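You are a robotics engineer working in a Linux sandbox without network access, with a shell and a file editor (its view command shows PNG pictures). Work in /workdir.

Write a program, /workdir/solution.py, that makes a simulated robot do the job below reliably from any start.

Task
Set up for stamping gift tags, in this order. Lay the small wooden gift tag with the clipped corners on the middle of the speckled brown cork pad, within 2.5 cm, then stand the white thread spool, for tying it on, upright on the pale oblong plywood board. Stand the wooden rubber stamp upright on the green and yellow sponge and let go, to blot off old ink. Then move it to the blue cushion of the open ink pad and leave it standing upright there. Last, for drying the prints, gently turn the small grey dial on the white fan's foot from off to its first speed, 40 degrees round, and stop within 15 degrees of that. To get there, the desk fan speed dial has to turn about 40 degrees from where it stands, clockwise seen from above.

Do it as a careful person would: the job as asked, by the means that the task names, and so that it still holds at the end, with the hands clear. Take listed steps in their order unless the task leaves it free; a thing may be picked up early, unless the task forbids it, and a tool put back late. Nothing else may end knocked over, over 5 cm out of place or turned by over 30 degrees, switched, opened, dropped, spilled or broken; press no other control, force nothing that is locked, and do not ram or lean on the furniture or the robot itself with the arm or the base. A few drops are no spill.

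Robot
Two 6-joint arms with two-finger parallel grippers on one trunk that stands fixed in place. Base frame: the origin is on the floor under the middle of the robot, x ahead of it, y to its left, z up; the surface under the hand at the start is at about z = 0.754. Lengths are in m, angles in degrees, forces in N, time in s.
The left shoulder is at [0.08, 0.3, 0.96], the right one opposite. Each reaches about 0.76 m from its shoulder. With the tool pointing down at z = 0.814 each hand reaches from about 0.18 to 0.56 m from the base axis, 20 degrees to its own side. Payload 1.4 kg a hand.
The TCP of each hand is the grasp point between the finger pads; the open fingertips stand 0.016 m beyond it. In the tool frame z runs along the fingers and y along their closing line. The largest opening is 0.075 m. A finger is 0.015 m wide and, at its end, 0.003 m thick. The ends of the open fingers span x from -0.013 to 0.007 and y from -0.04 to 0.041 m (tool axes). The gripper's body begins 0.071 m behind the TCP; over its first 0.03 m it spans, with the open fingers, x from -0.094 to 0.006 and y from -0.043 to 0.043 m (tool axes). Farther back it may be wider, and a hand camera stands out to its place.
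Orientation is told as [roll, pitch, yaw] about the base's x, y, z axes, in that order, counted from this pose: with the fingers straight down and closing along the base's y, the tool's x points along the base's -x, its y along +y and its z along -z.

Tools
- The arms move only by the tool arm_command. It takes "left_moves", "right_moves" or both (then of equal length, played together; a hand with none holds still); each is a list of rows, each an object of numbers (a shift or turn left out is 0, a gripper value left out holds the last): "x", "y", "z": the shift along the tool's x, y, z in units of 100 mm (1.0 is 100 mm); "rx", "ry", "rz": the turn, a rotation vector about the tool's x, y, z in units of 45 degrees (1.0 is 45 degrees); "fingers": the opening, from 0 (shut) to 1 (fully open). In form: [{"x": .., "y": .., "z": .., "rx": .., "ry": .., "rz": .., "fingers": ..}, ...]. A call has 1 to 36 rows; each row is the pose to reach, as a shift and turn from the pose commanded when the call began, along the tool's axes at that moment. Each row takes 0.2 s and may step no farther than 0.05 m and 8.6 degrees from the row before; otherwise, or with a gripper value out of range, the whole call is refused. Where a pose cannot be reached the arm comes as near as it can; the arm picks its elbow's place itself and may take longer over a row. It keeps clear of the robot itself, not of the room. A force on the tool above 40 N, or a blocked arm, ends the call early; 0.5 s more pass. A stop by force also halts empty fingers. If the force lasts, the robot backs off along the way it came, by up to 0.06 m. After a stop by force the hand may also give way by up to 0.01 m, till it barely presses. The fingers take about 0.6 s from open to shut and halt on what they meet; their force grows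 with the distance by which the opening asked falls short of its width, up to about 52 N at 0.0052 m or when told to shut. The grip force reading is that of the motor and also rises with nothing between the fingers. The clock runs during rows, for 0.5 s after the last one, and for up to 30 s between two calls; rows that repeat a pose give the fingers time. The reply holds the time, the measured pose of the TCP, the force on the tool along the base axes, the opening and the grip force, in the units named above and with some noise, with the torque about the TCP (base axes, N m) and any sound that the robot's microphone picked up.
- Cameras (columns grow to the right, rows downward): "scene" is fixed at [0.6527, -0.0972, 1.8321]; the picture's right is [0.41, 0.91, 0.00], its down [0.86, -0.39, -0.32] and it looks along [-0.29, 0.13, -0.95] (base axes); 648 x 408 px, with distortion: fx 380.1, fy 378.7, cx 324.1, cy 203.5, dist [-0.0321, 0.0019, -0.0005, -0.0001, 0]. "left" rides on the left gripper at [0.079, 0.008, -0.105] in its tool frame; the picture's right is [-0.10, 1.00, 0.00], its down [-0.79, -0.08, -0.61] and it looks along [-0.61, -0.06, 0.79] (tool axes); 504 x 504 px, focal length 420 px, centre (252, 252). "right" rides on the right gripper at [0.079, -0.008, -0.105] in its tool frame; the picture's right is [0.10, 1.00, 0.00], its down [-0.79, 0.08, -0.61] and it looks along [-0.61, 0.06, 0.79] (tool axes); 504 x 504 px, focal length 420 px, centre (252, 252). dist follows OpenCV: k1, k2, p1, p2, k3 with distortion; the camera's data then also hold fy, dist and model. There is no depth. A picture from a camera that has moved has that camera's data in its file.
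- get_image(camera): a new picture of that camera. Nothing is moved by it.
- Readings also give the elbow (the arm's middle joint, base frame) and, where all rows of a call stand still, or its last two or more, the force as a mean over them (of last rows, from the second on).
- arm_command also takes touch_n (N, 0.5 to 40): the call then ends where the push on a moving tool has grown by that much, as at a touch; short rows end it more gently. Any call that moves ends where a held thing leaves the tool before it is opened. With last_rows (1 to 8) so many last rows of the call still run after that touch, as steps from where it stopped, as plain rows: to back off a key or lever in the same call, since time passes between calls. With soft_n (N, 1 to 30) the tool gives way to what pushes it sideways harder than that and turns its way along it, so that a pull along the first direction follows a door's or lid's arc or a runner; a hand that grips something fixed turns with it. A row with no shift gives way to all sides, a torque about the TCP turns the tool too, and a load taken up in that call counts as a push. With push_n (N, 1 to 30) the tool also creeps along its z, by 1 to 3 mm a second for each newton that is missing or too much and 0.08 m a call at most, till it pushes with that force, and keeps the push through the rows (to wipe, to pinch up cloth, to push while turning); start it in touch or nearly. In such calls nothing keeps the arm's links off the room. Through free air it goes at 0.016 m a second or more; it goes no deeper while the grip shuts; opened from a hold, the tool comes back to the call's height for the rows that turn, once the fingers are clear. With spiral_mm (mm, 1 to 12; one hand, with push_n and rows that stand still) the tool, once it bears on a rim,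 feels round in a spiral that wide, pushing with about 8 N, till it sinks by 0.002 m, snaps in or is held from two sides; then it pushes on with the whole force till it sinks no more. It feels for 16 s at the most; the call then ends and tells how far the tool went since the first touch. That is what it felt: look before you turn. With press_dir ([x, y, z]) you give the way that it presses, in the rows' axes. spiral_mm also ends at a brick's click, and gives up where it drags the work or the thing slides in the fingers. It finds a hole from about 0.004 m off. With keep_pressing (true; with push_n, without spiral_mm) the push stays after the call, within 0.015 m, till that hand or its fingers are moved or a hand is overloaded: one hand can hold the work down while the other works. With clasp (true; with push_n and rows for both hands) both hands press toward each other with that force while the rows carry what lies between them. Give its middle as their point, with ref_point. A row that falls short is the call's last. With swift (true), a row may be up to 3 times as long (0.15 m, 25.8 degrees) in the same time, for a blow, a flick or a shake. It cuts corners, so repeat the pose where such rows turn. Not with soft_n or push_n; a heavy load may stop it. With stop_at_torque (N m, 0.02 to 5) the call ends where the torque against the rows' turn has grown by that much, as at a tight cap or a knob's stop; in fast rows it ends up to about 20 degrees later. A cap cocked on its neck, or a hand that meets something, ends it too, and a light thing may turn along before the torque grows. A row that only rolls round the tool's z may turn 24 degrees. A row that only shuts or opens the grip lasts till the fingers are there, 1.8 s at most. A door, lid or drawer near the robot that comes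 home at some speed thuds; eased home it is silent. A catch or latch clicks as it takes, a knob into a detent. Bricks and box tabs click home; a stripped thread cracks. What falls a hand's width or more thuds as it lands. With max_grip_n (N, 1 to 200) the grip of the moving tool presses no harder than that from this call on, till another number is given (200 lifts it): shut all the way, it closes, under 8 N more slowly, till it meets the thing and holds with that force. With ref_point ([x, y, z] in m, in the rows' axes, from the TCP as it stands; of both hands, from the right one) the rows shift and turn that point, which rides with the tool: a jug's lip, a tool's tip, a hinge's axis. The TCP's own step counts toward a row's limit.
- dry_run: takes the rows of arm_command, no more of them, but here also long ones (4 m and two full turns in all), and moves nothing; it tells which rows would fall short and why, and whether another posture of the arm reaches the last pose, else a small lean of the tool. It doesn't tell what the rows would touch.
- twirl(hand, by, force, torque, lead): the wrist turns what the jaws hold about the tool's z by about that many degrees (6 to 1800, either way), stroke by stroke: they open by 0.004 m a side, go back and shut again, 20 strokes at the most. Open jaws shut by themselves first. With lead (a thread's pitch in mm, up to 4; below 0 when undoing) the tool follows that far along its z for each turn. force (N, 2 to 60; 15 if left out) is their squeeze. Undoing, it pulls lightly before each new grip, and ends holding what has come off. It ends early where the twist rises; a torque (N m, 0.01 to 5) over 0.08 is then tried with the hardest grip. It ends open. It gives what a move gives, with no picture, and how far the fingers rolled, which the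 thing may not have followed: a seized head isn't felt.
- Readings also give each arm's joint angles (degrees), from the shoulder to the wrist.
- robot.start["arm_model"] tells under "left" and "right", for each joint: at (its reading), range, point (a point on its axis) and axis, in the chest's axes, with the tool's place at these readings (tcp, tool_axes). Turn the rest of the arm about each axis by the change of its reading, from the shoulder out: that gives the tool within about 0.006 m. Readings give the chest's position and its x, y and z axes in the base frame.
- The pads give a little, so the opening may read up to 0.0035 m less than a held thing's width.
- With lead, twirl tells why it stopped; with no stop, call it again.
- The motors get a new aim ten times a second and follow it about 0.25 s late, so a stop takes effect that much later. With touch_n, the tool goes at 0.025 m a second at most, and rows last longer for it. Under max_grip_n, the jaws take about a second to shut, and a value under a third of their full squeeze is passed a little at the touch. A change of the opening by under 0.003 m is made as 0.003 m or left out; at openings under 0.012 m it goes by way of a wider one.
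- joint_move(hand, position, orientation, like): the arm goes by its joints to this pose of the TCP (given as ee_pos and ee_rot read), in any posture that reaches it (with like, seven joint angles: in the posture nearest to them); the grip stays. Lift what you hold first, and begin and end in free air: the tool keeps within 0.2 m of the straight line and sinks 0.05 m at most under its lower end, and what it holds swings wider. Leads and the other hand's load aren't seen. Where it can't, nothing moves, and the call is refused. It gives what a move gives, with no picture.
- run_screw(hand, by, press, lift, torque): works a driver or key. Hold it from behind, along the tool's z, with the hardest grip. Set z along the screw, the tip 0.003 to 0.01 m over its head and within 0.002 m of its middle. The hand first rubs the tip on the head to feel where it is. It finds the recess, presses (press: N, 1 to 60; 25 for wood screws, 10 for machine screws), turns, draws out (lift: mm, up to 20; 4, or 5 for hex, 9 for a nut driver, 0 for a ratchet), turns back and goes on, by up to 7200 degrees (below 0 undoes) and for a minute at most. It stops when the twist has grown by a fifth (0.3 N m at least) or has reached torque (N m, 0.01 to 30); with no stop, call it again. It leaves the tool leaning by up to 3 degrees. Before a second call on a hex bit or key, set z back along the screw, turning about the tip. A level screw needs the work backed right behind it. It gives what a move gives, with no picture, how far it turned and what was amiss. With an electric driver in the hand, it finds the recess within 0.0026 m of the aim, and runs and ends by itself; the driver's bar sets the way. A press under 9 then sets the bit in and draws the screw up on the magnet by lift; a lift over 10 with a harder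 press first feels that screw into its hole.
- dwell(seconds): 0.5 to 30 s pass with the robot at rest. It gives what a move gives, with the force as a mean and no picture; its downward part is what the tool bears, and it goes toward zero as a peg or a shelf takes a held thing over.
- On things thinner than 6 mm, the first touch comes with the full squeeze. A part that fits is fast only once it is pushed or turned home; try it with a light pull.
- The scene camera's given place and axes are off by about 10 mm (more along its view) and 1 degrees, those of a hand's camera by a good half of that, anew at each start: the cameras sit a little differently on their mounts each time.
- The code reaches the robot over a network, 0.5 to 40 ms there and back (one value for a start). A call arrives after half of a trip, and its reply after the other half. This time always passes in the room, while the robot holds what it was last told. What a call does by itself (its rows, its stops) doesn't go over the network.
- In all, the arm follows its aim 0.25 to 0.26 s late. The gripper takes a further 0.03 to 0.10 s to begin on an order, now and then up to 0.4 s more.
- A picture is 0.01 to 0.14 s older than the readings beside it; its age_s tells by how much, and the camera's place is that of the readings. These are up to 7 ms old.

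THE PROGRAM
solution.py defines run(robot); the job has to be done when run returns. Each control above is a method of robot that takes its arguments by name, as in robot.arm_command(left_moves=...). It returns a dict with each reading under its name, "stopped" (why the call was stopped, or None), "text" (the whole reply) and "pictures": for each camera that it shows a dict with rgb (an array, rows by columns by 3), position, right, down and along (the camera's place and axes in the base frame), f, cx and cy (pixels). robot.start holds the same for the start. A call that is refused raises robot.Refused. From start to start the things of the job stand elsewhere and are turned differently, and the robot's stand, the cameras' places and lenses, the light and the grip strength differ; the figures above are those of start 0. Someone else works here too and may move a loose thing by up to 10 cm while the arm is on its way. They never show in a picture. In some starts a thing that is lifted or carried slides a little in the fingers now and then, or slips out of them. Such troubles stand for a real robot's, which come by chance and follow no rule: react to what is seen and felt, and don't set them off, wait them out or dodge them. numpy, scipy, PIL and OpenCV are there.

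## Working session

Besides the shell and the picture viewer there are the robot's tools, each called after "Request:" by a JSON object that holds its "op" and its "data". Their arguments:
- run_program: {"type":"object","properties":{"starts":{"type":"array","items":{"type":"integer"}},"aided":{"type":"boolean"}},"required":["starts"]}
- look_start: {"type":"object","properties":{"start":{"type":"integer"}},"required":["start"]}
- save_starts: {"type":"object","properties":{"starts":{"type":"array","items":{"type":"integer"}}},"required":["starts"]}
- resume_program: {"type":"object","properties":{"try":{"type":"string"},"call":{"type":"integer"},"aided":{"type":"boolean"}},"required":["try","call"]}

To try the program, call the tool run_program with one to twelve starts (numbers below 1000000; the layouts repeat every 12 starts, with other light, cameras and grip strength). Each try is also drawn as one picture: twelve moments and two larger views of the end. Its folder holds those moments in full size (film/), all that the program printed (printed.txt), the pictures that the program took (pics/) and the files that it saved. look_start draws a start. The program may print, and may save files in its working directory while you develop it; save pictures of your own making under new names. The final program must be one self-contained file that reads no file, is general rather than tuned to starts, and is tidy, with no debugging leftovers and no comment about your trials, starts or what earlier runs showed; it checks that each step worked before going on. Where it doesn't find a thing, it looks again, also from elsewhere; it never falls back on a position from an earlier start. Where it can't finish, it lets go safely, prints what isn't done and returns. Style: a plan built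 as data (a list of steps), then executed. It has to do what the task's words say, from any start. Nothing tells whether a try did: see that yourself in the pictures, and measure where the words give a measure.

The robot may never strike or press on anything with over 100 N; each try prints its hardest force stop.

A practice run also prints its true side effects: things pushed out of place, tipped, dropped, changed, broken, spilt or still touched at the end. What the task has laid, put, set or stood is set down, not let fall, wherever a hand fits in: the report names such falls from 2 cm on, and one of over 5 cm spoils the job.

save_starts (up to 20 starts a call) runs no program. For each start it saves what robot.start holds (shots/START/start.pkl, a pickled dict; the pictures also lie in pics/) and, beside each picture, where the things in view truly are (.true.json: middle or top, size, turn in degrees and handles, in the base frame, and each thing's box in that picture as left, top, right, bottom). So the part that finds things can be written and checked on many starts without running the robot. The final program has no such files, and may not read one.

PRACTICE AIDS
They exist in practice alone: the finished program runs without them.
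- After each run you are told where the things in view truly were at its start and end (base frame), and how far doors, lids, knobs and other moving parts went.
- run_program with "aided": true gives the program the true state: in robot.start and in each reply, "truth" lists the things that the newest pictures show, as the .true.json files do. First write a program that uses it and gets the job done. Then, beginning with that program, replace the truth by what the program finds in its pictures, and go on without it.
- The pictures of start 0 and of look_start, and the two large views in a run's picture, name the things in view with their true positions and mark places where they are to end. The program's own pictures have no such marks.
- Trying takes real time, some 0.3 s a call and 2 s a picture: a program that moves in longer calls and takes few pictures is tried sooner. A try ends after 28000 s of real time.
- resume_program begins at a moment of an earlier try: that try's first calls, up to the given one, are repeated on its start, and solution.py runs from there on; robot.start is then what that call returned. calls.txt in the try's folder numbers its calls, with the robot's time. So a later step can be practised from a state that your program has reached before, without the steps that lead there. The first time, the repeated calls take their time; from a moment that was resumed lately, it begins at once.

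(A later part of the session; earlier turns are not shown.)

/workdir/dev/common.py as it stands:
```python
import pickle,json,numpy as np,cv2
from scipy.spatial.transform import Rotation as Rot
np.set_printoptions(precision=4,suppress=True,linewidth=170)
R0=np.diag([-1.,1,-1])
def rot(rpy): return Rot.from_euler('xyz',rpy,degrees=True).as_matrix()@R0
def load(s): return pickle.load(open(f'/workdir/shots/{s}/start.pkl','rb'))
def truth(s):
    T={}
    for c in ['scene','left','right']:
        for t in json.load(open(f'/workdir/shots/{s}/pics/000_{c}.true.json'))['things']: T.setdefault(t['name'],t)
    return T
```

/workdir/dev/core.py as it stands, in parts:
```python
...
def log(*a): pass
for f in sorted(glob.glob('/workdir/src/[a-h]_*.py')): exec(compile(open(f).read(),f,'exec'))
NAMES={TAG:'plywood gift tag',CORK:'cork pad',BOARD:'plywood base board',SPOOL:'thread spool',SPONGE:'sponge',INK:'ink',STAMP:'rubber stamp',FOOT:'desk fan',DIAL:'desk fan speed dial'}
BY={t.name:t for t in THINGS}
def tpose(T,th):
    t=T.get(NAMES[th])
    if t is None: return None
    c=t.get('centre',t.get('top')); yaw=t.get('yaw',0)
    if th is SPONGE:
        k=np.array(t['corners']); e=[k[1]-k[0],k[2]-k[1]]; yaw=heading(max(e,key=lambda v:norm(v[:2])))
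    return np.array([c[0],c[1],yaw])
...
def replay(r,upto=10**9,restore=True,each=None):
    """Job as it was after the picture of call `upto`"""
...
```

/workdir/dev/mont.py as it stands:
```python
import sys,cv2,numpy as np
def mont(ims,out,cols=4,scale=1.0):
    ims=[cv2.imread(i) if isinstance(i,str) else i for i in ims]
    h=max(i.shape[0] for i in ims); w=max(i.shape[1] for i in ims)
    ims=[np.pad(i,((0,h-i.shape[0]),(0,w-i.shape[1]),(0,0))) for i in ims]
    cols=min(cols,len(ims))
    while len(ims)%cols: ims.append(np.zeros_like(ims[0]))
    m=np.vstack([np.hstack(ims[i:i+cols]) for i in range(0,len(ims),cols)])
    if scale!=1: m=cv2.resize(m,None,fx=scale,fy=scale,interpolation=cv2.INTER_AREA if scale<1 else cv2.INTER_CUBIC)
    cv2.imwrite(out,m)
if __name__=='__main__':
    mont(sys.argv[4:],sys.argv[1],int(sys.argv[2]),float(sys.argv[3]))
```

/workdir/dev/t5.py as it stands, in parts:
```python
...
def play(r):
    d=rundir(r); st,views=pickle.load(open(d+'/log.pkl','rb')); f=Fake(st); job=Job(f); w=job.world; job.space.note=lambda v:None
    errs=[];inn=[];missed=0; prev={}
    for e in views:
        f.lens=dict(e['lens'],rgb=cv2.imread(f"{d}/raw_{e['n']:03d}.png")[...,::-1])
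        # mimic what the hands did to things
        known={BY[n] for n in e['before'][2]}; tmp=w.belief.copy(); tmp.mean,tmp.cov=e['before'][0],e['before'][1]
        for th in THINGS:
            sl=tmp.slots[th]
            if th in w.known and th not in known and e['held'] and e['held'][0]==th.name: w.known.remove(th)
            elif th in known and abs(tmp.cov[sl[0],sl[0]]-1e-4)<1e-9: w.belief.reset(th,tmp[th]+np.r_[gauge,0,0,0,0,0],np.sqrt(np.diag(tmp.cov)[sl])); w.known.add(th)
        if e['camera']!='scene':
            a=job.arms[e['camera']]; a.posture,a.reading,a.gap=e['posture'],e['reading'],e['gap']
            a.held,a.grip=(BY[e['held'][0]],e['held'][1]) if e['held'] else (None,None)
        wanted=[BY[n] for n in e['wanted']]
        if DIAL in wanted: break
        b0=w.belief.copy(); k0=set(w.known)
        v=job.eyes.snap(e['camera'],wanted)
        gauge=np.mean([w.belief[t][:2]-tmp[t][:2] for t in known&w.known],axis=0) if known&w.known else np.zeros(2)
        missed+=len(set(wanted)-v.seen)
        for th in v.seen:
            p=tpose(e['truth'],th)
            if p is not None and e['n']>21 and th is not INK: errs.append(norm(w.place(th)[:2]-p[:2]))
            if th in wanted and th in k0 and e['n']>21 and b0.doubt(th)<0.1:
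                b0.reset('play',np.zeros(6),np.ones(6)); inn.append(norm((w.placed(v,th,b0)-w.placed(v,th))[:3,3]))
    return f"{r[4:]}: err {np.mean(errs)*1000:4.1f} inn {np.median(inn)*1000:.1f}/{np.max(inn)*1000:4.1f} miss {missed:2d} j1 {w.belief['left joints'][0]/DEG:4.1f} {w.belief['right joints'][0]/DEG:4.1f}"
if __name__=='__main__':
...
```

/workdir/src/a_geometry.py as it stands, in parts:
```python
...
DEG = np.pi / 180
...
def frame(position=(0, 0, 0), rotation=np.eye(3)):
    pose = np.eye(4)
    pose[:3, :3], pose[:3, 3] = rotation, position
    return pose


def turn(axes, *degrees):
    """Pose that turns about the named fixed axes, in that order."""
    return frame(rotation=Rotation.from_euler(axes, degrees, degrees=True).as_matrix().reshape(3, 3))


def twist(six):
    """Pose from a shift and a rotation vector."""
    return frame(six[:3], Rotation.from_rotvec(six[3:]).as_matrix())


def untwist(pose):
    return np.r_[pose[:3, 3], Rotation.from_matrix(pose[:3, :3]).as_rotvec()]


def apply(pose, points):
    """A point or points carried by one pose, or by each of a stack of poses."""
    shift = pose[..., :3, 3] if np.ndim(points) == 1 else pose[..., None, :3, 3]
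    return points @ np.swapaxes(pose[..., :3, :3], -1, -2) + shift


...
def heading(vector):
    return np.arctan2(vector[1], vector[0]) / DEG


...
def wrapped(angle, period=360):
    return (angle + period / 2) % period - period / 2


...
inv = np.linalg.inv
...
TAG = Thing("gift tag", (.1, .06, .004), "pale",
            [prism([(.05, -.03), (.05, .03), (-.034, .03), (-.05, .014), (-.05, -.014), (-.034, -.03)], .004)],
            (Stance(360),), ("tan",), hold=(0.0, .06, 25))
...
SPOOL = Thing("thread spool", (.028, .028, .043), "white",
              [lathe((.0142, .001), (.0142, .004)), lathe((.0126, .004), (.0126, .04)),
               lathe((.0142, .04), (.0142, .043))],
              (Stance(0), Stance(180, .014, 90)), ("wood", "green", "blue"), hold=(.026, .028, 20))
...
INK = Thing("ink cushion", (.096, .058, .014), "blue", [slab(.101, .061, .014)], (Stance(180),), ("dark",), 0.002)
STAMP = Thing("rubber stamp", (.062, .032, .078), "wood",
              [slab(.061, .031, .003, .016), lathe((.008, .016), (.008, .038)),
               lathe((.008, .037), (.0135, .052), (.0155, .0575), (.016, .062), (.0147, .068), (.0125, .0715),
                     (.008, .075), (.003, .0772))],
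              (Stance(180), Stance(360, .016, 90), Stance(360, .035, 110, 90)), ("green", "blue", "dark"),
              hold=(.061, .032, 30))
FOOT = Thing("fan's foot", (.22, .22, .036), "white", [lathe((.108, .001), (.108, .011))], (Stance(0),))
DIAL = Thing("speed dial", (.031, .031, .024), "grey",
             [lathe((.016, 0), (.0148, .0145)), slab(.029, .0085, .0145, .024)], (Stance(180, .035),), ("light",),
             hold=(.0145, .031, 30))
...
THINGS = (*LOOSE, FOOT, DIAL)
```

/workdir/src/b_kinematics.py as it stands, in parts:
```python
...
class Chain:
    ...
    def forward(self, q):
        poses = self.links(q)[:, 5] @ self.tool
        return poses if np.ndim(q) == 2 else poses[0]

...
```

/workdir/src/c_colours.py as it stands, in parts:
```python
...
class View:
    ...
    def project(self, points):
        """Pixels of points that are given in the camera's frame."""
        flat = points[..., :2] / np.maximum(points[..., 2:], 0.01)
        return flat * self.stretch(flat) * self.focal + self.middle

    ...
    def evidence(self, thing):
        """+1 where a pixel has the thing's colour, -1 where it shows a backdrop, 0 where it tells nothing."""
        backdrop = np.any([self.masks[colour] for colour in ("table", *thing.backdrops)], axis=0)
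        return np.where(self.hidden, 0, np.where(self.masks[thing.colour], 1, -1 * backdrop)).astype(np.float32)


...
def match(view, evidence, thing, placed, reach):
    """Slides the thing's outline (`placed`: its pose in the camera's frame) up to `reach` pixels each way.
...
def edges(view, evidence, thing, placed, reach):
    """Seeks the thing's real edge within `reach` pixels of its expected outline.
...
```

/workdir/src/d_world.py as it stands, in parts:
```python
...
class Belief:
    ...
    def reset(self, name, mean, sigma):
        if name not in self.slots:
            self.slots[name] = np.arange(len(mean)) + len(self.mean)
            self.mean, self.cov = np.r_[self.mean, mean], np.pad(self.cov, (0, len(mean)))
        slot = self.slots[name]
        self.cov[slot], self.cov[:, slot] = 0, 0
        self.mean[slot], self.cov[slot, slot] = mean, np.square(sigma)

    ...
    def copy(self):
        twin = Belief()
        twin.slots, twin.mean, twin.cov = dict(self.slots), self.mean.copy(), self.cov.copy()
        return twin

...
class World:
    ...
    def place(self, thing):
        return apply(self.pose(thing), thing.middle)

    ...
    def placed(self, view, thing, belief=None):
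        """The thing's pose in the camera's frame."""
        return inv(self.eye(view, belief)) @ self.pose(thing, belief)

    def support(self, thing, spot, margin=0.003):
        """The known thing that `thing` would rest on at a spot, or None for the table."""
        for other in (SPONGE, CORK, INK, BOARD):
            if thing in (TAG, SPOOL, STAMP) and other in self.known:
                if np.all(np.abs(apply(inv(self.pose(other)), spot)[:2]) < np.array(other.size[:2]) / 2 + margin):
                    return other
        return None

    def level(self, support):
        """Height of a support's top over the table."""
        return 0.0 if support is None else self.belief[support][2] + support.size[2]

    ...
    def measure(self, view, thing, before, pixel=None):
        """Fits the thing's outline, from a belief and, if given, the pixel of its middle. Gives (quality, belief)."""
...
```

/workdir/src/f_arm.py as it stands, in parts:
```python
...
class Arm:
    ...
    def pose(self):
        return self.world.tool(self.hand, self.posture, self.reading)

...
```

```bash
cd /workdir && tail -n +10 runs/016_start1/trace.txt | cut -c1-150
```

```text
[24 7s] right (0.507,-0.159,0.907 az-11 t40)  foot*:-10,-13 dial*:-6,-12 a6/0.0 true[0.665, -0.18, 0.807] fan[0.735, -0.18, 0.959]
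[27 8s] right (0.555,-0.194,0.892 az0 t40)  foot*:-11,-13 dial*:-6,-11 a5/0.0 true[0.665, -0.18, 0.807] fan[0.735, -0.18, 0.959]
[30 9s] right (0.532,-0.271,0.911 az31 t40)  foot*:-10,-12 dial*:-6,-10 a4/0.0 true[0.665, -0.18, 0.807] fan[0.735, -0.18, 0.959]
[37 9s] right (0.619,-0.188,0.823 az-2 t66)  dial*:-7,-10 a3/0.0 true[0.665, -0.18, 0.807] fan[0.735, -0.18, 0.959]
[] config 66 0 0.045 [[0.665, -0.18, 0.807], [0.735, -0.18, 0.959], [0.693, -0.18, 1.025]]
[40 9s] at (0.649,-0.189,0.813 az-1 t66) err [-6.6 -0.5  1.1] 0.2deg f [-1.8  0.   1.9] gap 0.045
[]      -0.008 [[0.665, -0.18, 0.807], [0.735, -0.18, 0.959], [0.693, -0.18, 1.025]]
[43 9s] at (0.649,-0.189,0.813 az-1 t66) err [-1.6  0.1  2.3] 0.4deg f [-5.3  0.5  1.7] gap 0.045
[]      -0.004 [[0.665, -0.18, 0.807], [0.735, -0.18, 0.959], [0.693, -0.18, 1.025]]
[46 9s] at (0.649,-0.189,0.813 az-1 t66) err [-0.2 -0.2  0. ] 0.1deg f [-3.5 -0.4  0.8] gap 0.045
[]      0 [[0.665, -0.18, 0.807], [0.735, -0.18, 0.959], [0.693, -0.18, 1.025]]
[49 9s] at (0.649,-0.189,0.813 az-1 t66) err [ 4.  -0.5  1.3] 0.4deg f [-10.1  -2.5   3.5] gap 0.045
[]      0.004 [[0.665, -0.18, 0.809], [0.737, -0.18, 0.96], [0.696, -0.18, 1.026]]
[52 9s] at (0.649,-0.189,0.813 az-1 t66) err [11.  -0.3  5.2] 0.9deg f [-8.2 -1.5  4.5] gap 0.0451
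[]      0.008 [[0.667, -0.18, 0.813], [0.744, -0.18, 0.961], [0.706, -0.18, 1.029]]
[58 9s] right (0.617,-0.194,0.828 az6 t66)  dial*:-7,-10 a2/0.0 true[0.665, -0.18, 0.807] fan[0.735, -0.18, 0.959]
[] config 66 7 0.045 [[0.665, -0.18, 0.807], [0.735, -0.18, 0.959], [0.693, -0.18, 1.025]]
[61 9s] at (0.648,-0.191,0.814 az6 t66) err [-8.1 -0.9 -1.6] 0.5deg f [-7.2 -1.4  3.3] gap 0.045
[]      -0.008 [[0.665, -0.18, 0.807], [0.735, -0.18, 0.959], [0.693, -0.18, 1.025]]
[64 9s] at (0.648,-0.191,0.814 az6 t66) err [-4.  -0.7  0.3] 0.4deg f [-2.1  0.1  1.3] gap 0.045
[]      -0.004 [[0.665, -0.18, 0.807], [0.735, -0.18, 0.959], [0.693, -0.18, 1.025]]
[67 9s] at (0.648,-0.191,0.814 az6 t66) err [-2.5 -0.5 -4. ] 0.7deg f [-6.8 -0.4  2. ] gap 0.045
[]      0 [[0.665, -0.18, 0.807], [0.735, -0.18, 0.959], [0.693, -0.18, 1.025]]
[70 9s] at (0.648,-0.191,0.814 az6 t66) err [ 1.  -0.9 -6.6] 1.3deg f [-6.7 -1.3  0.8] gap 0.045
[]      0.004 [[0.665, -0.18, 0.807], [0.735, -0.18, 0.959], [0.693, -0.18, 1.025]]
[73 10s] at (0.648,-0.191,0.814 az6 t66) err [ 3.7 -1.2 -6.3] 1.3deg f [-8.6 -0.9 -0.5] gap 0.045
[]      0.008 [[0.665, -0.18, 0.807], [0.735, -0.18, 0.96], [0.694, -0.18, 1.025]]
[81 10s] right (0.619,-0.183,0.832 az-8 t66)  dial*:-7,-9 a3/0.0 true[0.665, -0.18, 0.807] fan[0.735, -0.18, 0.959]
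[] config 66 -7 0.045 [[0.665, -0.18, 0.807], [0.735, -0.18, 0.959], [0.693, -0.18, 1.025]]
[84 10s] at (0.648,-0.188,0.814 az-9 t66) err [-8.7  0.4 -1. ] 0.2deg f [-4.8 -0.8  1.3] gap 0.045
[]      -0.008 [[0.665, -0.18, 0.807], [0.735, -0.18, 0.959], [0.693, -0.18, 1.025]]
[87 10s] at (0.648,-0.188,0.814 az-9 t66) err [-3.   0.   0.7] 0.2deg f [-3.5 -1.5  1.8] gap 0.045
[]      -0.004 [[0.665, -0.18, 0.807], [0.735, -0.18, 0.959], [0.693, -0.18, 1.025]]
[90 10s] at (0.648,-0.188,0.814 az-9 t66) err [2.5 0.1 3.3] 0.4deg f [-10.6  -3.4   3.7] gap 0.0449
[]      0 [[0.666, -0.18, 0.811], [0.741, -0.18, 0.961], [0.701, -0.18, 1.027]]
[93 10s] at (0.648,-0.188,0.814 az-9 t66) err [7.2 0.7 4.3] 1.2deg f [-11.6  -2.3   4.7] gap 0.0449
[]      0.004 [[0.667, -0.18, 0.813], [0.745, -0.18, 0.961], [0.706, -0.18, 1.029]]
[96 10s] at (0.648,-0.188,0.814 az-9 t66) err [ 5.  -0.2 -8.1] 1.4deg f [-7.9 -0.7  0.5] gap 0.045
[]      0.008 [[0.666, -0.18, 0.807], [0.736, -0.18, 0.96], [0.694, -0.18, 1.025]]
[102 10s] right (0.616,-0.192,0.828 az5 t66)  dial*:-8,-10 a2/0.0 true[0.666, -0.18, 0.807] fan[0.736, -0.18, 0.959]
[] config 66 7 0.06 [[0.666, -0.18, 0.807], [0.736, -0.18, 0.959], [0.694, -0.18, 1.025]]
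[105 10s] at (0.648,-0.191,0.814 az6 t66) err [-7.9 -1.3  1.6] 0.4deg f [-5.  -0.7  2.8] gap 0.0601
[]      -0.008 [[0.666, -0.18, 0.807], [0.736, -0.18, 0.959], [0.694, -0.18, 1.025]]
[108 10s] at (0.648,-0.191,0.814 az6 t66) err [-3.2 -0.2 -0.9] 0.3deg f [-3.8 -2.   1.9] gap 0.0601
[]      -0.004 [[0.666, -0.18, 0.807], [0.736, -0.18, 0.959], [0.694, -0.18, 1.025]]
[111 10s] at (0.648,-0.191,0.814 az6 t66) err [-2.6 -0.8 -3.3] 0.9deg f [-7.4 -0.6  1.8] gap 0.0601
[]      0 [[0.666, -0.18, 0.807], [0.736, -0.18, 0.959], [0.694, -0.18, 1.025]]
[114 10s] at (0.648,-0.191,0.814 az6 t66) err [ 2.4  0.  -5.9] 0.9deg f [-5.4 -0.7  0.5] gap 0.0601
[]      0.004 [[0.666, -0.18, 0.807], [0.736, -0.18, 0.959], [0.694, -0.18, 1.025]]
[117 10s] at (0.648,-0.191,0.814 az6 t66) err [ 4.6 -0.2 -5.8] 1.0deg f [-6.8 -1.  -1. ] gap 0.0601
[]      0.008 [[0.666, -0.18, 0.807], [0.736, -0.18, 0.959], [0.694, -0.18, 1.025]]
[123 10s] right (0.615,-0.194,0.826 az5 t69)  dial*:-9,-8 a2/0.0 true[0.666, -0.18, 0.807] fan[0.736, -0.18, 0.959]
[] config 69 7 0.045 [[0.666, -0.18, 0.807], [0.736, -0.18, 0.959], [0.694, -0.18, 1.025]]
[126 10s] at (0.647,-0.189,0.814 az5 t69) err [-7.2  0.4  0.5] 0.3deg f [-3.2 -1.2  1.8] gap 0.045
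[]      -0.008 [[0.666, -0.18, 0.807], [0.736, -0.18, 0.959], [0.694, -0.18, 1.025]]
[129 10s] at (0.647,-0.189,0.814 az5 t69) err [-4.   0.7 -0.8] 0.2deg f [-4.   0.2  2. ] gap 0.045
[]      -0.004 [[0.666, -0.18, 0.807], [0.736, -0.18, 0.959], [0.694, -0.18, 1.025]]
[132 10s] at (0.647,-0.189,0.814 az5 t69) err [ 0.9 -0.2 -0.9] 0.3deg f [-2.6 -0.4  3.1] gap 0.045
[]      0 [[0.666, -0.18, 0.807], [0.736, -0.18, 0.959], [0.694, -0.18, 1.025]]
[135 10s] at (0.647,-0.189,0.814 az5 t69) err [ 3.   0.2 -0.3] 0.3deg f [-2.3 -1.3  0.8] gap 0.045
[]      0.004 [[0.666, -0.18, 0.807], [0.736, -0.18, 0.959], [0.694, -0.18, 1.025]]
[138 11s] at (0.647,-0.189,0.814 az5 t69) err [10.8  0.4  4.2] 0.8deg f [-10.6  -0.7   3.4] gap 0.0449
[]      0.008 [[0.667, -0.18, 0.81], [0.741, -0.18, 0.961], [0.701, -0.18, 1.027]]
```

View /workdir/v/c.png

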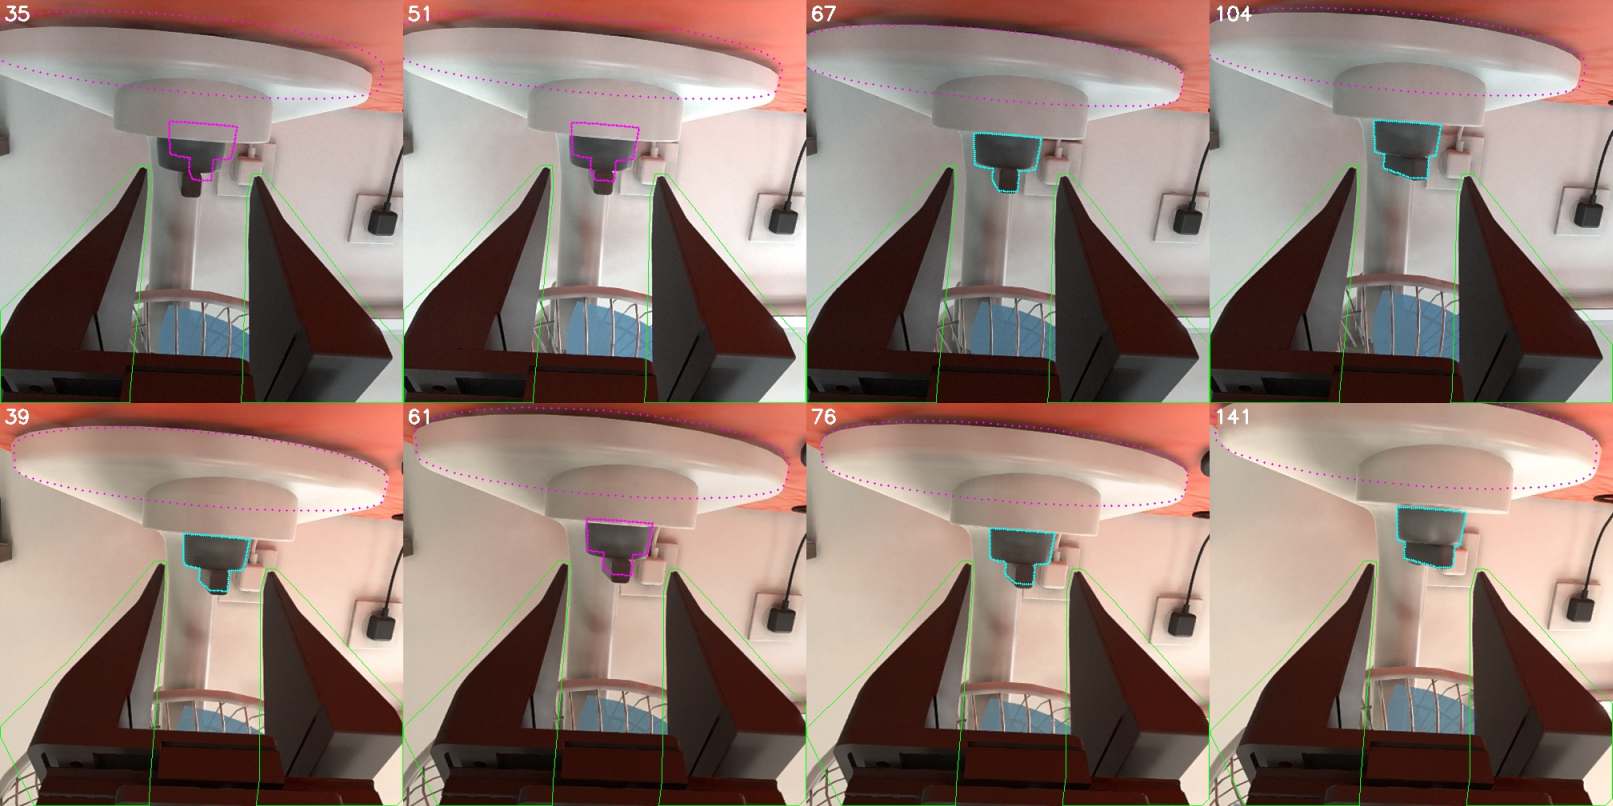

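```bash
cd /workdir/dev && cat > y1.py <<'EOF'
from core import *
np.set_printoptions(precision=2,suppress=True,linewidth=200)
def each(job,v,e):
    if e['camera']!='right' or e['n']<22: return
    w=job.world; b=w.belief.copy(); b.mean,b.cov=e['before'][0].copy(),e['before'][1].copy()
    if DIAL.name not in e['before'][2]: return
    keep=w.belief; w.belief=b
    b.reset("play",np.zeros(6),np.r_[[0.0007]*3,[2*DEG]*3])
    sc,px=match(v,v.evidence(DIAL),DIAL,w.placed(v,DIAL),60)
    q,a=w.measure(v,DIAL,b.copy(),px)
    print(e['n'],'q%.2f'%q,'sc%.2f'%sc,'dpx',px-v.project(apply(w.placed(v,DIAL),DIAL.middle)),'play',a['play'][:3]*1000,a['play'][3:]/DEG,'post',v.posture/DEG,'joints',b['right joints']/DEG,'age',e['lens'].get('age_s'), 'dread',np.degrees(untwist(inv(w.chains['right'].forward(v.posture))@v.reading)[3:]))
    w.belief=keep
for r in sys.argv[1:]: print(r); replay(r,each=each)
EOF
python3 y1.py 015_start10 015_start1 2>&1 | cut -c1-250
```

```text
015_start10
26 q0.94 sc0.98 dpx [-4.92  1.23] play [0.02 0.05 0.07] [-0.73  0.32 -0.79] post [ 15.1  35.2  80.2  27.1 108.8  22.8] joints [ 0.39 -0.69  0.6   0.95 -0.37  0.38] age 0.045 dread [ 0.02 -0.01 -0.12]
29 q0.89 sc0.96 dpx [13.19  3.6 ] play [ 0.   -0.13  0.08] [2.37 0.55 1.61] post [ -4.2  35.4  79.5  28.6  71.7 -24.5] joints [ 0.45 -0.72  0.72  0.86 -0.51  0.45] age 0.04 dread [ 0.07  0.08 -0.04]
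35 q0.63 sc0.88 dpx [-14.09  20.13] play [1.08 0.49 0.45] [-2.45  2.85 -0.93] post [  7.1  53.7  89.  -29.3  91.6   0.3] joints [ 0.48 -0.77  0.79  0.61 -0.43  0.35] age 0.054 dread [ 0.1   0.05 -0.05]
42 q0.95 sc0.98 dpx [-8.75  1.46] play [0.04 0.1  0.11] [-1.66  0.47 -1.6 ] post [10.1 42.3 73.7 23.6 99.1  9.8] joints [ 0.48 -0.77  0.79  0.61 -0.43  0.35] age 0.031 dread [ 0.04 -0.03 -0.01]
45 q0.89 sc0.98 dpx [2.42 0.  ] play [-0.01 -0.03  0.07] [0.48 0.15 0.67] post [ -3.7  35.5  79.1  28.8  71.6 -24.1] joints [ 0.56 -0.56  0.69  0.48 -0.5   0.37] age 0.034 dread [ 0.07  0.11 -0.11]
51 q0.79 sc0.83 dpx [-5.97 15.91] play [1.06 0.   0.45] [-0.94  2.6  -0.48] post [  6.5  53.   90.2 -29.8  90.5  -0.3] joints [ 0.58 -0.52  0.66  0.34 -0.41  0.34] age 0.04 dread [ 0.03  0.07 -0.12]
58 q0.95 sc0.98 dpx [-2.89  0.  ] play [0.01 0.02 0.08] [-0.56  0.17 -0.97] post [ 9.7 41.6 74.1 24.3 98.9 10.1] joints [ 0.58 -0.52  0.66  0.34 -0.41  0.34] age 0.027 dread [-0.05  0.02 -0.05]
61 q0.94 sc0.97 dpx [2.41 0.  ] play [-0.01 -0.02  0.06] [0.38 0.12 0.62] post [ -3.6  35.1  79.4  29.3  71.5 -24.2] joints [ 0.6  -0.48  0.64  0.32 -0.5   0.33] age 0.051 dread [ 0.09  0.   -0.18]
67 q0.83 sc0.85 dpx [ 0.   15.96] play [ 1.03 -0.26  0.45] [-0.43  2.52 -0.24] post [  6.5  52.9  89.8 -29.1  90.5  -0.3] joints [ 0.61 -0.45  0.61  0.24 -0.41  0.33] age 0.041 dread [ 0.03  0.08 -0.07]
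76 q0.80 sc0.88 dpx [-9.89  1.98] play [0.01 0.12 0.04] [-0.62  0.77 -0.06] post [  6.2  51.8  90.9 -29.6  89.6  -0.4] joints [ 0.57 -0.14  0.03  1.06 -0.52  0.21] age 0.028 dread [ 0.04  0.01 -0.07]
87 q0.92 sc0.96 dpx [ 1.44 -4.31] play [-0.07 -0.03  0.02] [ 0.32 -0.96  0.84] post [  2.4  41.   74.8  23.8  81.7 -11. ] joints [ 0.58 -0.13  0.01  1.11 -0.53  0.22] age 0.026 dread [ 0.06  0.05 -0.07]
89 q0.95 sc0.97 dpx [-1.45 -1.45] play [0.05 0.01 0.02] [-0.23 -0.45 -0.05] post [ 12.6  44.1  69.4  28.7 106.5  20.3] joints [ 0.59 -0.19 -0.23  1.21 -0.51  0.23] age 0.051 dread [ 0.02 -0.02 -0.04]
95 q0.79 sc0.86 dpx [5.94 7.92] play [ 0.55 -0.34  0.22] [1.6  1.3  0.16] post [  6.2  52.1  91.5 -30.2  90.6  -0.7] joints [ 0.6  -0.2  -0.35  1.22 -0.56  0.27] age 0.028 dread [ 0.    0.02 -0.08]
104 q0.76 sc0.90 dpx [-7.92  1.98] play [0.22 0.11 0.08] [-0.17  0.3  -0.18] post [  6.3  51.6  91.8 -30.3  90.1  -0.2] joints [ 0.58 -0.05 -0.43  1.33 -0.49  0.22] age 0.047 dread [ 0.08 -0.02 -0.05]
118 q0.99 sc0.98 dpx [ 2.83 -2.83] play [-0.08 -0.02  0.05] [ 0.57 -0.25  0.06] post [  2.2  41.2  74.2  24.5  81.4 -11.3] joints [ 0.58 -0.02 -0.42  1.35 -0.49  0.22] age 0.022 dread [ 0.07  0.02 -0.12]
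120 q0.94 sc0.97 dpx [-1.44 -1.44] play [0.03 0.   0.04] [-0.49 -0.24  0.14] post [ 12.7  43.8  69.7  28.8 106.5  20.5] joints [ 0.58 -0.06 -0.56  1.37 -0.49  0.18] age 0.046 dread [-0.01  0.01 -0.08]
015_start1
27 q0.90 sc0.96 dpx [ 0.   -1.43] play [-0.06  0.04  0.08] [-0.15 -0.26  0.71] post [15.1 28.9 94.2 12.  98.5 11.4] joints [-1.02  0.78 -0.21  5.12  0.52 -0.54] age 0.046 dread [ 0.04 -0.06  0.02]
30 q0.90 sc0.96 dpx [ 5.94 -1.19] play [-0.05 -0.04  0.07] [ 1.04 -0.1   1.93] post [  0.   22.4  98.   18.3  70.1 -24.5] joints [-1.02  0.69 -0.18  5.17  0.45 -0.57] age 0.016 dread [-0.02 -0.11 -0.04]
39 q0.83 sc0.93 dpx [ 1.93 15.45] play [ 0.83 -0.02  0.44] [1.21 2.03 0.61] post [ 13.6  43.4 108.1 -42.3  96.5   3.5] joints [-1.05  0.95 -0.46  4.86  0.32 -0.69] age 0.03 dread [ 0.08 -0.14  0.05]
50 q0.92 sc0.97 dpx [ 0.   -4.29] play [-0.06  0.01  0.01] [-0.07 -0.88  0.75] post [15.4 27.7 95.1 11.9 98.9 11.6] joints [-1.1   1.36 -1.28  5.86  0.17 -0.85] age 0.042 dread [ 0.01 -0.07  0.04]
53 q0.95 sc0.96 dpx [ 1.18 -1.18] play [-0.04  0.01  0.05] [ 0.01 -0.16  1.23] post [  0.3  21.5  98.9  18.4  70.4 -24.3] joints [-1.09  1.31 -1.51  6.03  0.24 -0.8 ] age 0.032 dread [-0.04  0.    0.05]
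61 q0.67 sc0.82 dpx [-1.93  5.79] play [0.52 0.29 0.13] [0.08 0.84 0.28] post [ 13.3  42.3 109.5 -43.3  95.6   3.6] joints [-1.1   1.32 -1.58  5.98  0.19 -0.86] age 0.02 dread [ 0.02 -0.05  0.01]
68 q0.92 sc0.93 dpx [-2.85  0.  ] play [ 0.02 -0.01  0.01] [-0.74 -0.22  0.95] post [11.3 27.1 96.7 10.5 89.4  0.6] joints [-1.1   1.32 -1.58  5.98  0.19 -0.86] age 0.028 dread [-0.   -0.05  0.04]
70 q0.88 sc0.96 dpx [-2.49 -3.73] play [-0.02  0.03  0.02] [-0.38 -0.59 -0.85] post [ 21.3  36.4  66.4  47.5 108.3  36.7] joints [-1.08  1.29 -1.6   5.99  0.11 -0.86] age 0.026 dread [-0.04 -0.05  0.05]
76 q0.78 sc0.87 dpx [0.   9.56] play [0.68 0.15 0.31] [0.71 2.23 0.07] post [ 13.3  42.3 109.8 -43.1  95.6   3.2] joints [-1.1   1.23 -1.47  5.75  0.14 -0.87] age 0.039 dread [-0.02 -0.1   0.02]
87 q0.93 sc0.91 dpx [-1.43 -1.43] play [ 0.06 -0.02 -0.  ] [-0.49 -0.31  1.04] post [11.1 26.6 97.3 10.  89.4  0.9] joints [-1.1   1.43 -1.66  6.05  0.22 -0.83] age 0.042 dread [ 0.06 -0.05  0.  ]
89 q0.91 sc0.97 dpx [-2.48 -2.48] play [-0.01  0.02  0.01] [-0.38 -0.51 -0.43] post [ 21.4  36.   66.5  47.7 108.2  36.5] joints [-1.11  1.42 -1.73  6.12  0.21 -0.86] age 0.03 dread [0.   0.01 0.04]
97 q0.80 sc0.90 dpx [7.67 9.58] play [ 0.62 -0.46  0.32] [2.43 1.83 0.4 ] post [ 13.2  42.3 110.  -43.4  95.1   3.2] joints [-1.12  1.37 -1.71  6.    0.22 -0.86] age 0.043 dread [ 0.04 -0.12  0.04]
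109 q0.91 sc0.91 dpx [-2.86  0.  ] play [ 0.06 -0.01  0.  ] [-0.53 -0.15  0.69] post [11.3 26.3 97.  10.5 89.4  0.7] joints [-1.19  1.57 -1.81  6.1   0.34 -0.97] age 0.042 dread [ 0.02 -0.01  0.06]
112 q0.89 sc0.96 dpx [-2.48 -2.48] play [-0.01  0.03 -0.  ] [-0.4  -0.47 -0.72] post [ 21.7  35.8  67.   47.3 108.3  37.2] joints [-1.2   1.56 -1.86  6.18  0.33 -0.98] age 0.019 dread [ 0.06 -0.02  0.01]
118 q0.78 sc0.81 dpx [-1.94  3.88] play [0.29 0.17 0.08] [-0.38  0.73  0.32] post [ 13.   42.1 110.1 -44.   94.3   3.1] joints [-1.21  1.51 -1.89  6.1   0.31 -1.  ] age 0.026 dread [ 0.08 -0.02  0.  ]
128 q0.73 sc0.86 dpx [-1.92  5.77] play [0.49 0.04 0.2 ] [-0.09  1.86  0.3 ] post [ 13.1  41.7 110.6 -44.3  94.6   3.5] joints [-1.19  1.57 -1.89  6.15  0.32 -0.93] age 0.038 dread [ 0.03 -0.08  0.  ]
141 q0.78 sc0.90 dpx [5.96 3.97] play [ 0.14 -0.06  0.24] [ 1.24  1.41 -0.68] post [ 12.4  41.4 110.  -44.3  92.7   2.3] joints [-1.19  1.65 -1.86  6.2   0.33 -0.9 ] age 0.021 dread [ 0.11  0.04 -0.02]
156 q0.94 sc0.93 dpx [-6.95  1.39] play [-0.01  0.05  0.01] [-0.78  0.35 -0.44] post [11.3 25.5 99.1  9.4 89.5  0.8] joints [-1.19  1.66 -1.86  6.26  0.35 -0.96] age 0.04 dread [-0.02 -0.06  0.02]
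159 q0.92 sc0.97 dpx [-1.23 -2.47] play [-0.01 -0.   -0.  ] [-0.14 -0.46 -0.1 ] post [ 21.8  36.   66.7  47.7 108.7  37.4] joints [-1.2   1.62 -1.97  6.29  0.31 -1.01] age 0.021 dread [-0.01 -0.06  0.09]
165 q0.85 sc0.94 dpx [7.67 5.75] play [-0.01 -0.49  0.16] [2.28 2.42 0.53] post [ 14.5  41.8 109.7 -42.4  99.7   5.5] joints [-1.21  1.56 -2.03  6.32  0.35 -1.  ] age 0.024 dread [ 0.06 -0.08  0.01]
181 q0.96 sc0.95 dpx [-4.17  0.  ] play [-0.05  0.04  0.06] [-0.48  0.28 -0.68] post [11.1 26.1 98.   9.6 89.5  0.7] joints [-1.26  1.62 -2.03  6.34  0.34 -1.15] age 0.04 dread [ 0.02 -0.1   0.03]
183 q0.91 sc0.96 dpx [-1.24 -2.48] play [-0.01 -0.01  0.01] [-0.16 -0.46  0.2 ] post [ 21.2  36.   66.2  47.9 107.9  37.1] joints [-1.26  1.6  -2.04  6.34  0.3  -1.16] age 0.026 dread [ 0.09 -0.   -0.01]
```

```bash
cd /workdir/dev && cat > y2.py <<'EOF'
from core import *
from scipy.optimize import least_squares
np.set_printoptions(precision=2,suppress=True,linewidth=200)
ims=[]
def each(job,v,e):
    if e['camera']!='right' or e['n']<22: return
    w=job.world; T=e['truth']
    if 'desk fan' not in T or DIAL not in w.known: return
    d=T['desk fan speed dial']; P={DIAL:frame([*d['centre'][:2],0.795])@turn('z',-d['now']),FOOT:frame([*T['desk fan']['centre'][:2],0.76])}
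    eye=P[DIAL]@turn('z',d['now']+heading(w.pose(DIAL)[:,0])-heading(w.place(FOOT)-w.place(DIAL)))@inv(w.placed(v,DIAL))
    sc,px=match(v,v.evidence(DIAL),DIAL,inv(eye)@P[DIAL],60)
    dp=(px-v.project(apply(inv(eye)@P[DIAL],DIAL.middle)))/420
    eye=eye@twist([0,0,0,dp[1],-dp[0],0])
    for reach in (14,8,4,3):
        E={t:edges(v,v.evidence(t),t,inv(eye)@P[t],reach) for t in P}
        def res(x): return np.concatenate([((v.project(apply(inv(eye@twist(x[:6]))@P[t],E[t][0]))-E[t][1])*E[t][2]).sum(1)+x[6] for t in P]+[[x[6]/.2]])
        r=least_squares(res,np.zeros(7),loss='soft_l1',x_scale=[.001]*3+[.01]*3+[1]); eye=eye@twist(r.x[:6])
    tool=eye@inv(w.mounts['right']@twist(w.belief['right']))
    bel=w.tool('right',v.posture,v.reading)
    tl=lambda p: np.degrees(np.arccos(-p[2,2]))
    print(e['n'],[len(E[t][0]) for t in P],'rms%.2f'%np.sqrt((r.fun**2).mean()),'tilt true %.1f read %.1f bel %.1f'%(tl(tool),tl(v.reading),tl(bel)),'true-read',(tool-v.reading)[:3,3]*1000,'rel. dial err',((tool-P[DIAL])-(bel-w.pose(DIAL)))[:3,3]*1000,'j4 %.0f'%(v.posture[3]/DEG),'tbl %.1f'%(w.table*1000))
for r in sys.argv[1:]: print(r); replay(r,each=each)
EOF
python3 y2.py 015_start10 015_start1 015_start5 016_start1 2>&1 | cut -c1-250
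```

```text
015_start10
23 [58, 91] rms1.03 tilt true 39.7 read 40.3 bel 39.4 true-read [-4.6  -2.78 -2.35] rel. dial err [ 7.28 -2.21 -4.88] j4 27 tbl 757.8
26 [69, 94] rms1.00 tilt true 40.9 read 41.3 bel 40.4 true-read [-4.4  -0.45 -2.73] rel. dial err [ 6.71 -1.39 -4.92] j4 27 tbl 757.8
29 [63, 101] rms1.15 tilt true 40.4 read 40.2 bel 39.8 true-read [-6.47  0.89 -1.34] rel. dial err [ 3.26  8.05 -4.35] j4 29 tbl 757.9
35 [86, 9] rms2.08 tilt true 62.6 read 66.6 bel 65.9 true-read [10.04 -0.78 -1.66] rel. dial err [18.77  6.36 -4.24] j4 -29 tbl 757.9
42 [81, 99] rms1.21 tilt true 41.3 read 41.3 bel 40.6 true-read [-2.89 -2.09 -2.84] rel. dial err [ 5.54  2.16 -4.21] j4 24 tbl 758.0
45 [65, 101] rms1.13 tilt true 40.6 read 40.3 bel 40.0 true-read [-6.29  1.44 -1.7 ] rel. dial err [ 1.14  5.77 -3.15] j4 29 tbl 758.0
51 [80, 10] rms1.82 tilt true 63.5 read 66.5 bel 66.0 true-read [ 8.35 -1.55 -2.23] rel. dial err [15.54  2.39 -3.33] j4 -30 tbl 758.0
58 [81, 100] rms1.25 tilt true 41.0 read 40.8 bel 40.2 true-read [-2.82 -1.89 -3.  ] rel. dial err [ 4.93  2.1  -3.89] j4 24 tbl 758.1
61 [65, 101] rms1.12 tilt true 40.5 read 40.1 bel 39.9 true-read [-6.29  1.43 -1.89] rel. dial err [ 0.66  5.49 -2.93] j4 29 tbl 758.1
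67 [98, 18] rms1.68 tilt true 63.6 read 66.3 bel 65.4 true-read [ 6.21 -2.37 -2.34] rel. dial err [12.14  1.24  0.92] j4 -29 tbl 759.9
76 [100, 23] rms1.53 tilt true 64.1 read 66.9 bel 65.9 true-read [ 3.8   0.16 -2.6 ] rel. dial err [9.26 1.   0.95] j4 -30 tbl 760.0
87 [79, 101] rms1.42 tilt true 41.3 read 41.0 bel 40.4 true-read [-4.16  1.9  -2.84] rel. dial err [ 1.62  3.75 -2.07] j4 24 tbl 760.3
89 [81, 94] rms1.21 tilt true 40.7 read 40.8 bel 40.0 true-read [-2.14 -3.4  -3.35] rel. dial err [ 4.14 -0.85 -3.06] j4 29 tbl 760.7
95 [97, 29] rms1.52 tilt true 64.9 read 66.6 bel 65.7 true-read [ 1.77 -2.22 -2.98] rel. dial err [5.53 0.25 0.39] j4 -30 tbl 760.9
104 [92, 14] rms1.19 tilt true 65.6 read 66.9 bel 66.0 true-read [ 5.4   3.04 -3.23] rel. dial err [9.89 3.4  0.61] j4 -30 tbl 760.8
118 [83, 101] rms1.43 tilt true 41.3 read 40.8 bel 40.2 true-read [-4.    1.78 -3.57] rel. dial err [ 1.01  4.18 -2.45] j4 24 tbl 761.0
120 [80, 94] rms1.29 tilt true 40.6 read 40.6 bel 39.9 true-read [-2.07 -3.58 -3.91] rel. dial err [ 3.76 -0.87 -3.13] j4 29 tbl 761.4
015_start1
24 [65, 97] rms1.07 tilt true 40.0 read 44.2 bel 39.6 true-read [ -1.1  -10.14 -17.36] rel. dial err [ 7.77 -5.02 -4.85] j4 18 tbl 757.8
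27 [79, 87] rms1.27 tilt true 41.0 read 45.6 bel 40.1 true-read [ -1.88  -5.38 -19.73] rel. dial err [ 7.45 -1.95 -5.43] j4 12 tbl 757.9
30 [68, 99] rms1.24 tilt true 41.3 read 45.2 bel 40.4 true-read [ -5.22   0.96 -17.53] rel. dial err [ 3.82  0.94 -3.96] j4 18 tbl 758.3
39 [100, 11] rms1.25 tilt true 64.5 read 71.1 bel 65.2 true-read [  7.87  -3.85 -26.69] rel. dial err [ 8.03  0.44 -0.13] j4 -42 tbl 760.0
50 [78, 83] rms1.28 tilt true 41.3 read 46.0 bel 40.4 true-read [ -2.74  -6.48 -19.01] rel. dial err [ 3.1  -1.47 -2.69] j4 12 tbl 760.4
53 [66, 95] rms1.21 tilt true 40.7 read 44.9 bel 39.8 true-read [ -4.75   1.01 -17.84] rel. dial err [ 3.01  1.72 -3.7 ] j4 18 tbl 760.5
61 [80, 1] rms1.77 tilt true 68.4 read 71.6 bel 66.0 true-read [ 11.75  -2.62 -27.92] rel. dial err [10.47  1.57 -2.53] j4 -43 tbl 760.5
68 [76, 75] rms1.35 tilt true 41.0 read 45.7 bel 40.1 true-read [ -4.87  -2.87 -18.44] rel. dial err [ 1.38  0.68 -2.56] j4 10 tbl 760.6
70 [67, 99] rms1.07 tilt true 30.9 read 34.5 bel 30.1 true-read [ -5.46  -9.33 -13.74] rel. dial err [ 1.4  -2.87 -3.17] j4 48 tbl 760.0
76 [84, 19] rms1.27 tilt true 64.4 read 71.2 bel 65.4 true-read [  6.42  -2.99 -26.39] rel. dial err [ 4.52  0.5  -0.19] j4 -43 tbl 760.5
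87 [76, 93] rms1.31 tilt true 41.3 read 46.1 bel 40.3 true-read [ -1.49  -5.17 -20.02] rel. dial err [ 3.98 -1.22 -3.41] j4 10 tbl 760.5
89 [66, 99] rms1.12 tilt true 30.9 read 34.5 bel 30.0 true-read [ -6.11 -11.36 -13.88] rel. dial err [ 0.49 -4.31 -2.87] j4 48 tbl 760.3
97 [91, 14] rms1.24 tilt true 64.8 read 71.3 bel 65.5 true-read [  7.03  -6.93 -27.01] rel. dial err [ 4.36 -1.3  -0.02] j4 -43 tbl 760.4
109 [74, 78] rms1.34 tilt true 41.3 read 46.2 bel 40.3 true-read [ -4.07  -5.48 -19.62] rel. dial err [ 0.82 -0.62 -2.44] j4 10 tbl 760.5
112 [66, 99] rms1.09 tilt true 31.0 read 34.6 bel 30.2 true-read [ -6.23 -11.16 -13.72] rel. dial err [-0.1  -3.27 -2.09] j4 47 tbl 760.4
118 [89, 21] rms1.12 tilt true 64.4 read 71.9 bel 66.1 true-read [  6.94  -3.98 -26.  ] rel. dial err [4.09 0.41 0.6 ] j4 -44 tbl 760.4
128 [89, 10] rms1.43 tilt true 67.1 read 72.1 bel 66.2 true-read [  9.6   -3.63 -28.67] rel. dial err [ 7.35 -0.1  -0.85] j4 -44 tbl 760.3
141 [101, 20] rms1.71 tilt true 64.8 read 72.9 bel 66.8 true-read [ 11.48  -5.89 -27.95] rel. dial err [ 3.27 -0.21  0.44] j4 -44 tbl 760.4
156 [75, 80] rms1.40 tilt true 41.4 read 46.1 bel 40.1 true-read [ -2.98  -3.67 -20.23] rel. dial err [ 0.55 -0.07 -2.58] j4 9 tbl 760.6
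159 [67, 99] rms1.14 tilt true 31.0 read 34.6 bel 30.2 true-read [ -5.71 -11.05 -14.21] rel. dial err [-0.15 -3.75 -2.36] j4 48 tbl 760.7
165 [98, 22] rms1.27 tilt true 63.2 read 71.3 bel 65.4 true-read [  7.92  -7.28 -26.65] rel. dial err [ 3.28 -1.15  0.58] j4 -42 tbl 760.6
181 [78, 75] rms1.45 tilt true 41.7 read 46.4 bel 40.5 true-read [ -4.84  -3.23 -19.4 ] rel. dial err [-1.15  0.77 -1.89] j4 10 tbl 760.6
183 [67, 99] rms1.14 tilt true 30.8 read 34.4 bel 29.9 true-read [ -5.88 -11.16 -14.55] rel. dial err [-0.02 -3.48 -2.79] j4 48 tbl 760.6
015_start5
24 [64, 97] rms0.92 tilt true 40.4 read 38.4 bel 39.9 true-read [-5.89  0.23  6.06] rel. dial err [ 6.58  0.92 -4.25] j4 18 tbl 757.8
28 [78, 99] rms1.30 tilt true 41.2 read 38.5 bel 40.4 true-read [-5.79  0.89  6.03] rel. dial err [ 6.29  2.82 -4.94] j4 19 tbl 757.8
30 [65, 100] rms1.07 tilt true 40.3 read 37.0 bel 39.9 true-read [-8.52  1.    7.3 ] rel. dial err [ 0.06  6.97 -2.69] j4 36 tbl 757.9
35 [88, 13] rms1.22 tilt true 64.5 read 63.5 bel 65.6 true-read [-4.01 -3.24 10.46] rel. dial err [6.75 0.51 0.27] j4 -34 tbl 759.2
43 [87, 35] rms1.04 tilt true 66.5 read 64.4 bel 66.4 true-read [-4.79 -0.42  9.62] rel. dial err [6.32 0.61 0.11] j4 -34 tbl 759.3
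54 [91, 28] rms1.01 tilt true 65.4 read 64.2 bel 66.1 true-read [-5.2   0.09  9.89] rel. dial err [6.25 1.35 0.87] j4 -34 tbl 759.3
69 [81, 100] rms1.36 tilt true 41.0 read 37.8 bel 40.0 true-read [-5.32  2.15  5.16] rel. dial err [ 3.14  2.98 -2.65] j4 20 tbl 759.7
71 [69, 100] rms1.09 tilt true 40.0 read 36.7 bel 39.6 true-read [-8.9   1.92  6.65] rel. dial err [-1.9   6.79 -1.66] j4 37 tbl 760.0
016_start1
24 [66, 98] rms1.05 tilt true 40.3 read 44.6 bel 39.9 true-read [ -1.03 -10.08 -17.33] rel. dial err [ 7.8  -4.83 -4.97] j4 18 tbl 757.9
27 [78, 86] rms1.26 tilt true 40.9 read 45.5 bel 40.0 true-read [ -2.05  -5.3  -19.56] rel. dial err [ 7.31 -1.78 -5.43] j4 12 tbl 758.0
30 [66, 98] rms1.23 tilt true 41.0 read 44.8 bel 40.1 true-read [ -5.17   1.28 -17.41] rel. dial err [ 3.95  1.25 -3.99] j4 18 tbl 758.4
37 [94, 34] rms1.10 tilt true 65.2 read 71.3 bel 65.7 true-read [  7.89  -4.93 -26.36] rel. dial err [ 7.76 -1.06 -0.44] j4 -42 tbl 760.1
58 [93, 33] rms1.44 tilt true 66.2 read 72.0 bel 66.0 true-read [  8.99  -3.43 -28.26] rel. dial err [ 8.5   0.13 -0.57] j4 -44 tbl 760.5
81 [105, 20] rms1.19 tilt true 65.2 read 71.8 bel 66.3 true-read [ 13.32  -8.5  -26.61] rel. dial err [13.14 -2.84  0.06] j4 -39 tbl 760.2
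102 [102, 34] rms1.26 tilt true 65.3 read 72.2 bel 66.1 true-read [  8.88  -3.32 -27.9 ] rel. dial err [7.7  0.66 0.26] j4 -44 tbl 760.1
123 [92, 20] rms1.68 tilt true 67.3 read 75.3 bel 69.0 true-read [ 14.83  -5.87 -28.26] rel. dial err [11.96 -0.54  1.75] j4 -51 tbl 760.7
```

```bash
cd /workdir/dev && python3 - <<'EOF'
import pickle,glob
st,views=pickle.load(open(glob.glob('/workdir/runs/016*')[0]+'/log.pkl','rb'))
T=views[12]['truth']; print(T['desk fan speed dial']); print(T['desk fan']); print(T.get('desk fan vanes'))
EOF
cat > y3.py <<'EOF'
from core import *
out=[]
def each(job,v,e):
    if e['camera']!='right' or v.gap<0.04 or e['held']: return
    w=job.world; T=e['truth']
    for t in THINGS:
        if t not in v.seen and not (t is DIAL and DIAL.name in e['wanted'] and DIAL in w.known): continue
        if NAMES[t] not in T or t in (INK,): continue
        keep=w.belief; b=keep.copy(); b.reset("play",np.zeros(6),np.r_[[0.004]*3,[2*DEG]*3])
        sc,px=match(v,v.evidence(t),t,w.placed(v,t),40)
        q,a=w.measure(v,t,b,px)
        if q<.6: continue
        pl=w.placed(v,t,a); E=edges(v,v.evidence(t),t,pl,3)
        tp=tpose(T,t); yaw=-T[NAMES[t]]['now'] if t is DIAL else tp[2]
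        by=a[t][3]/DEG; yaw=by+wrapped(yaw-by,180) if t.stances[0].period else by
        if abs(yaw-by)>12: continue
        P=frame([tp[0],tp[1],0.76+t.stances[0].height+(w.level(w.support(t,w.place(t))) if t in (TAG,SPOOL,STAMP) else 0)])@turn('z',yaw)
        out.append(dict(run=R,n=e['n'],thing=t.name,P=P,pts=E[0],px=E[1],nrm=E[2],posture=v.posture,reading=v.reading,f=v.focal,c=v.middle))
starts={}
for R in sys.argv[1:]:
    job,_,_=replay(R,each=each); w=job.world
    starts[R]=dict(st=job.eyes.robot.start,mount=w.mounts['right'],m=w.belief['right'].copy(),j=w.belief['right joints'].copy(),tips=w.tips['right'])
pickle.dump((out,starts),open('/workdir/dev/y3.pkl','wb')); print(len(out))
EOF
python3 y3.py 014 015_start1/ 015_start10 015_start5 016 010 011_start2 011_start4 2>&1 | tail -3
```

```text
{'name': 'desk fan speed dial', 'centre': [0.665, -0.18, 0.807], 'handles': [[0.665, -0.18, 0.806]], 'moves': 'turns', 'axis': [0.0, 0.0, -1.0], 'pivot': [0.665, -0.18, 0.796], 'now': 0.0, 'shut_open': [0.0, 120.0]}
{'name': 'desk fan', 'centre': [0.735, -0.18, 0.959], 'size': [0.268, 0.22, 0.399], 'yaw': -90.0, 'tilt': 0, 'foot_top_z': [0.76, 1.159], 'handles': [[0.73, -0.18, 0.897]]}
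{'name': 'desk fan vanes', 'centre': [0.693, -0.18, 1.025], 'moves': 'turns', 'axis': [1.0, 0.0, 0.0], 'pivot': [0.72, -0.18, 1.025], 'now': 0.0, 'shut_open': [0.0, 180.0]}
    d=rundir(r); st,views=pickle.load(open(d+'/log.pkl','rb')); [p.setdefault('rgb',np.zeros((504,504,3),np.uint8)) for p in st['pictures'].values()]; f=Fake(st); job=Job(f); w=job.world; v=None
                                      ~~~~^^^^^^^^^^^^^^^^^^^
NotADirectoryError: [Errno 20] Not a directory: '/workdir/runs/015_start1/ov_050.jpg/log.pkl'
```

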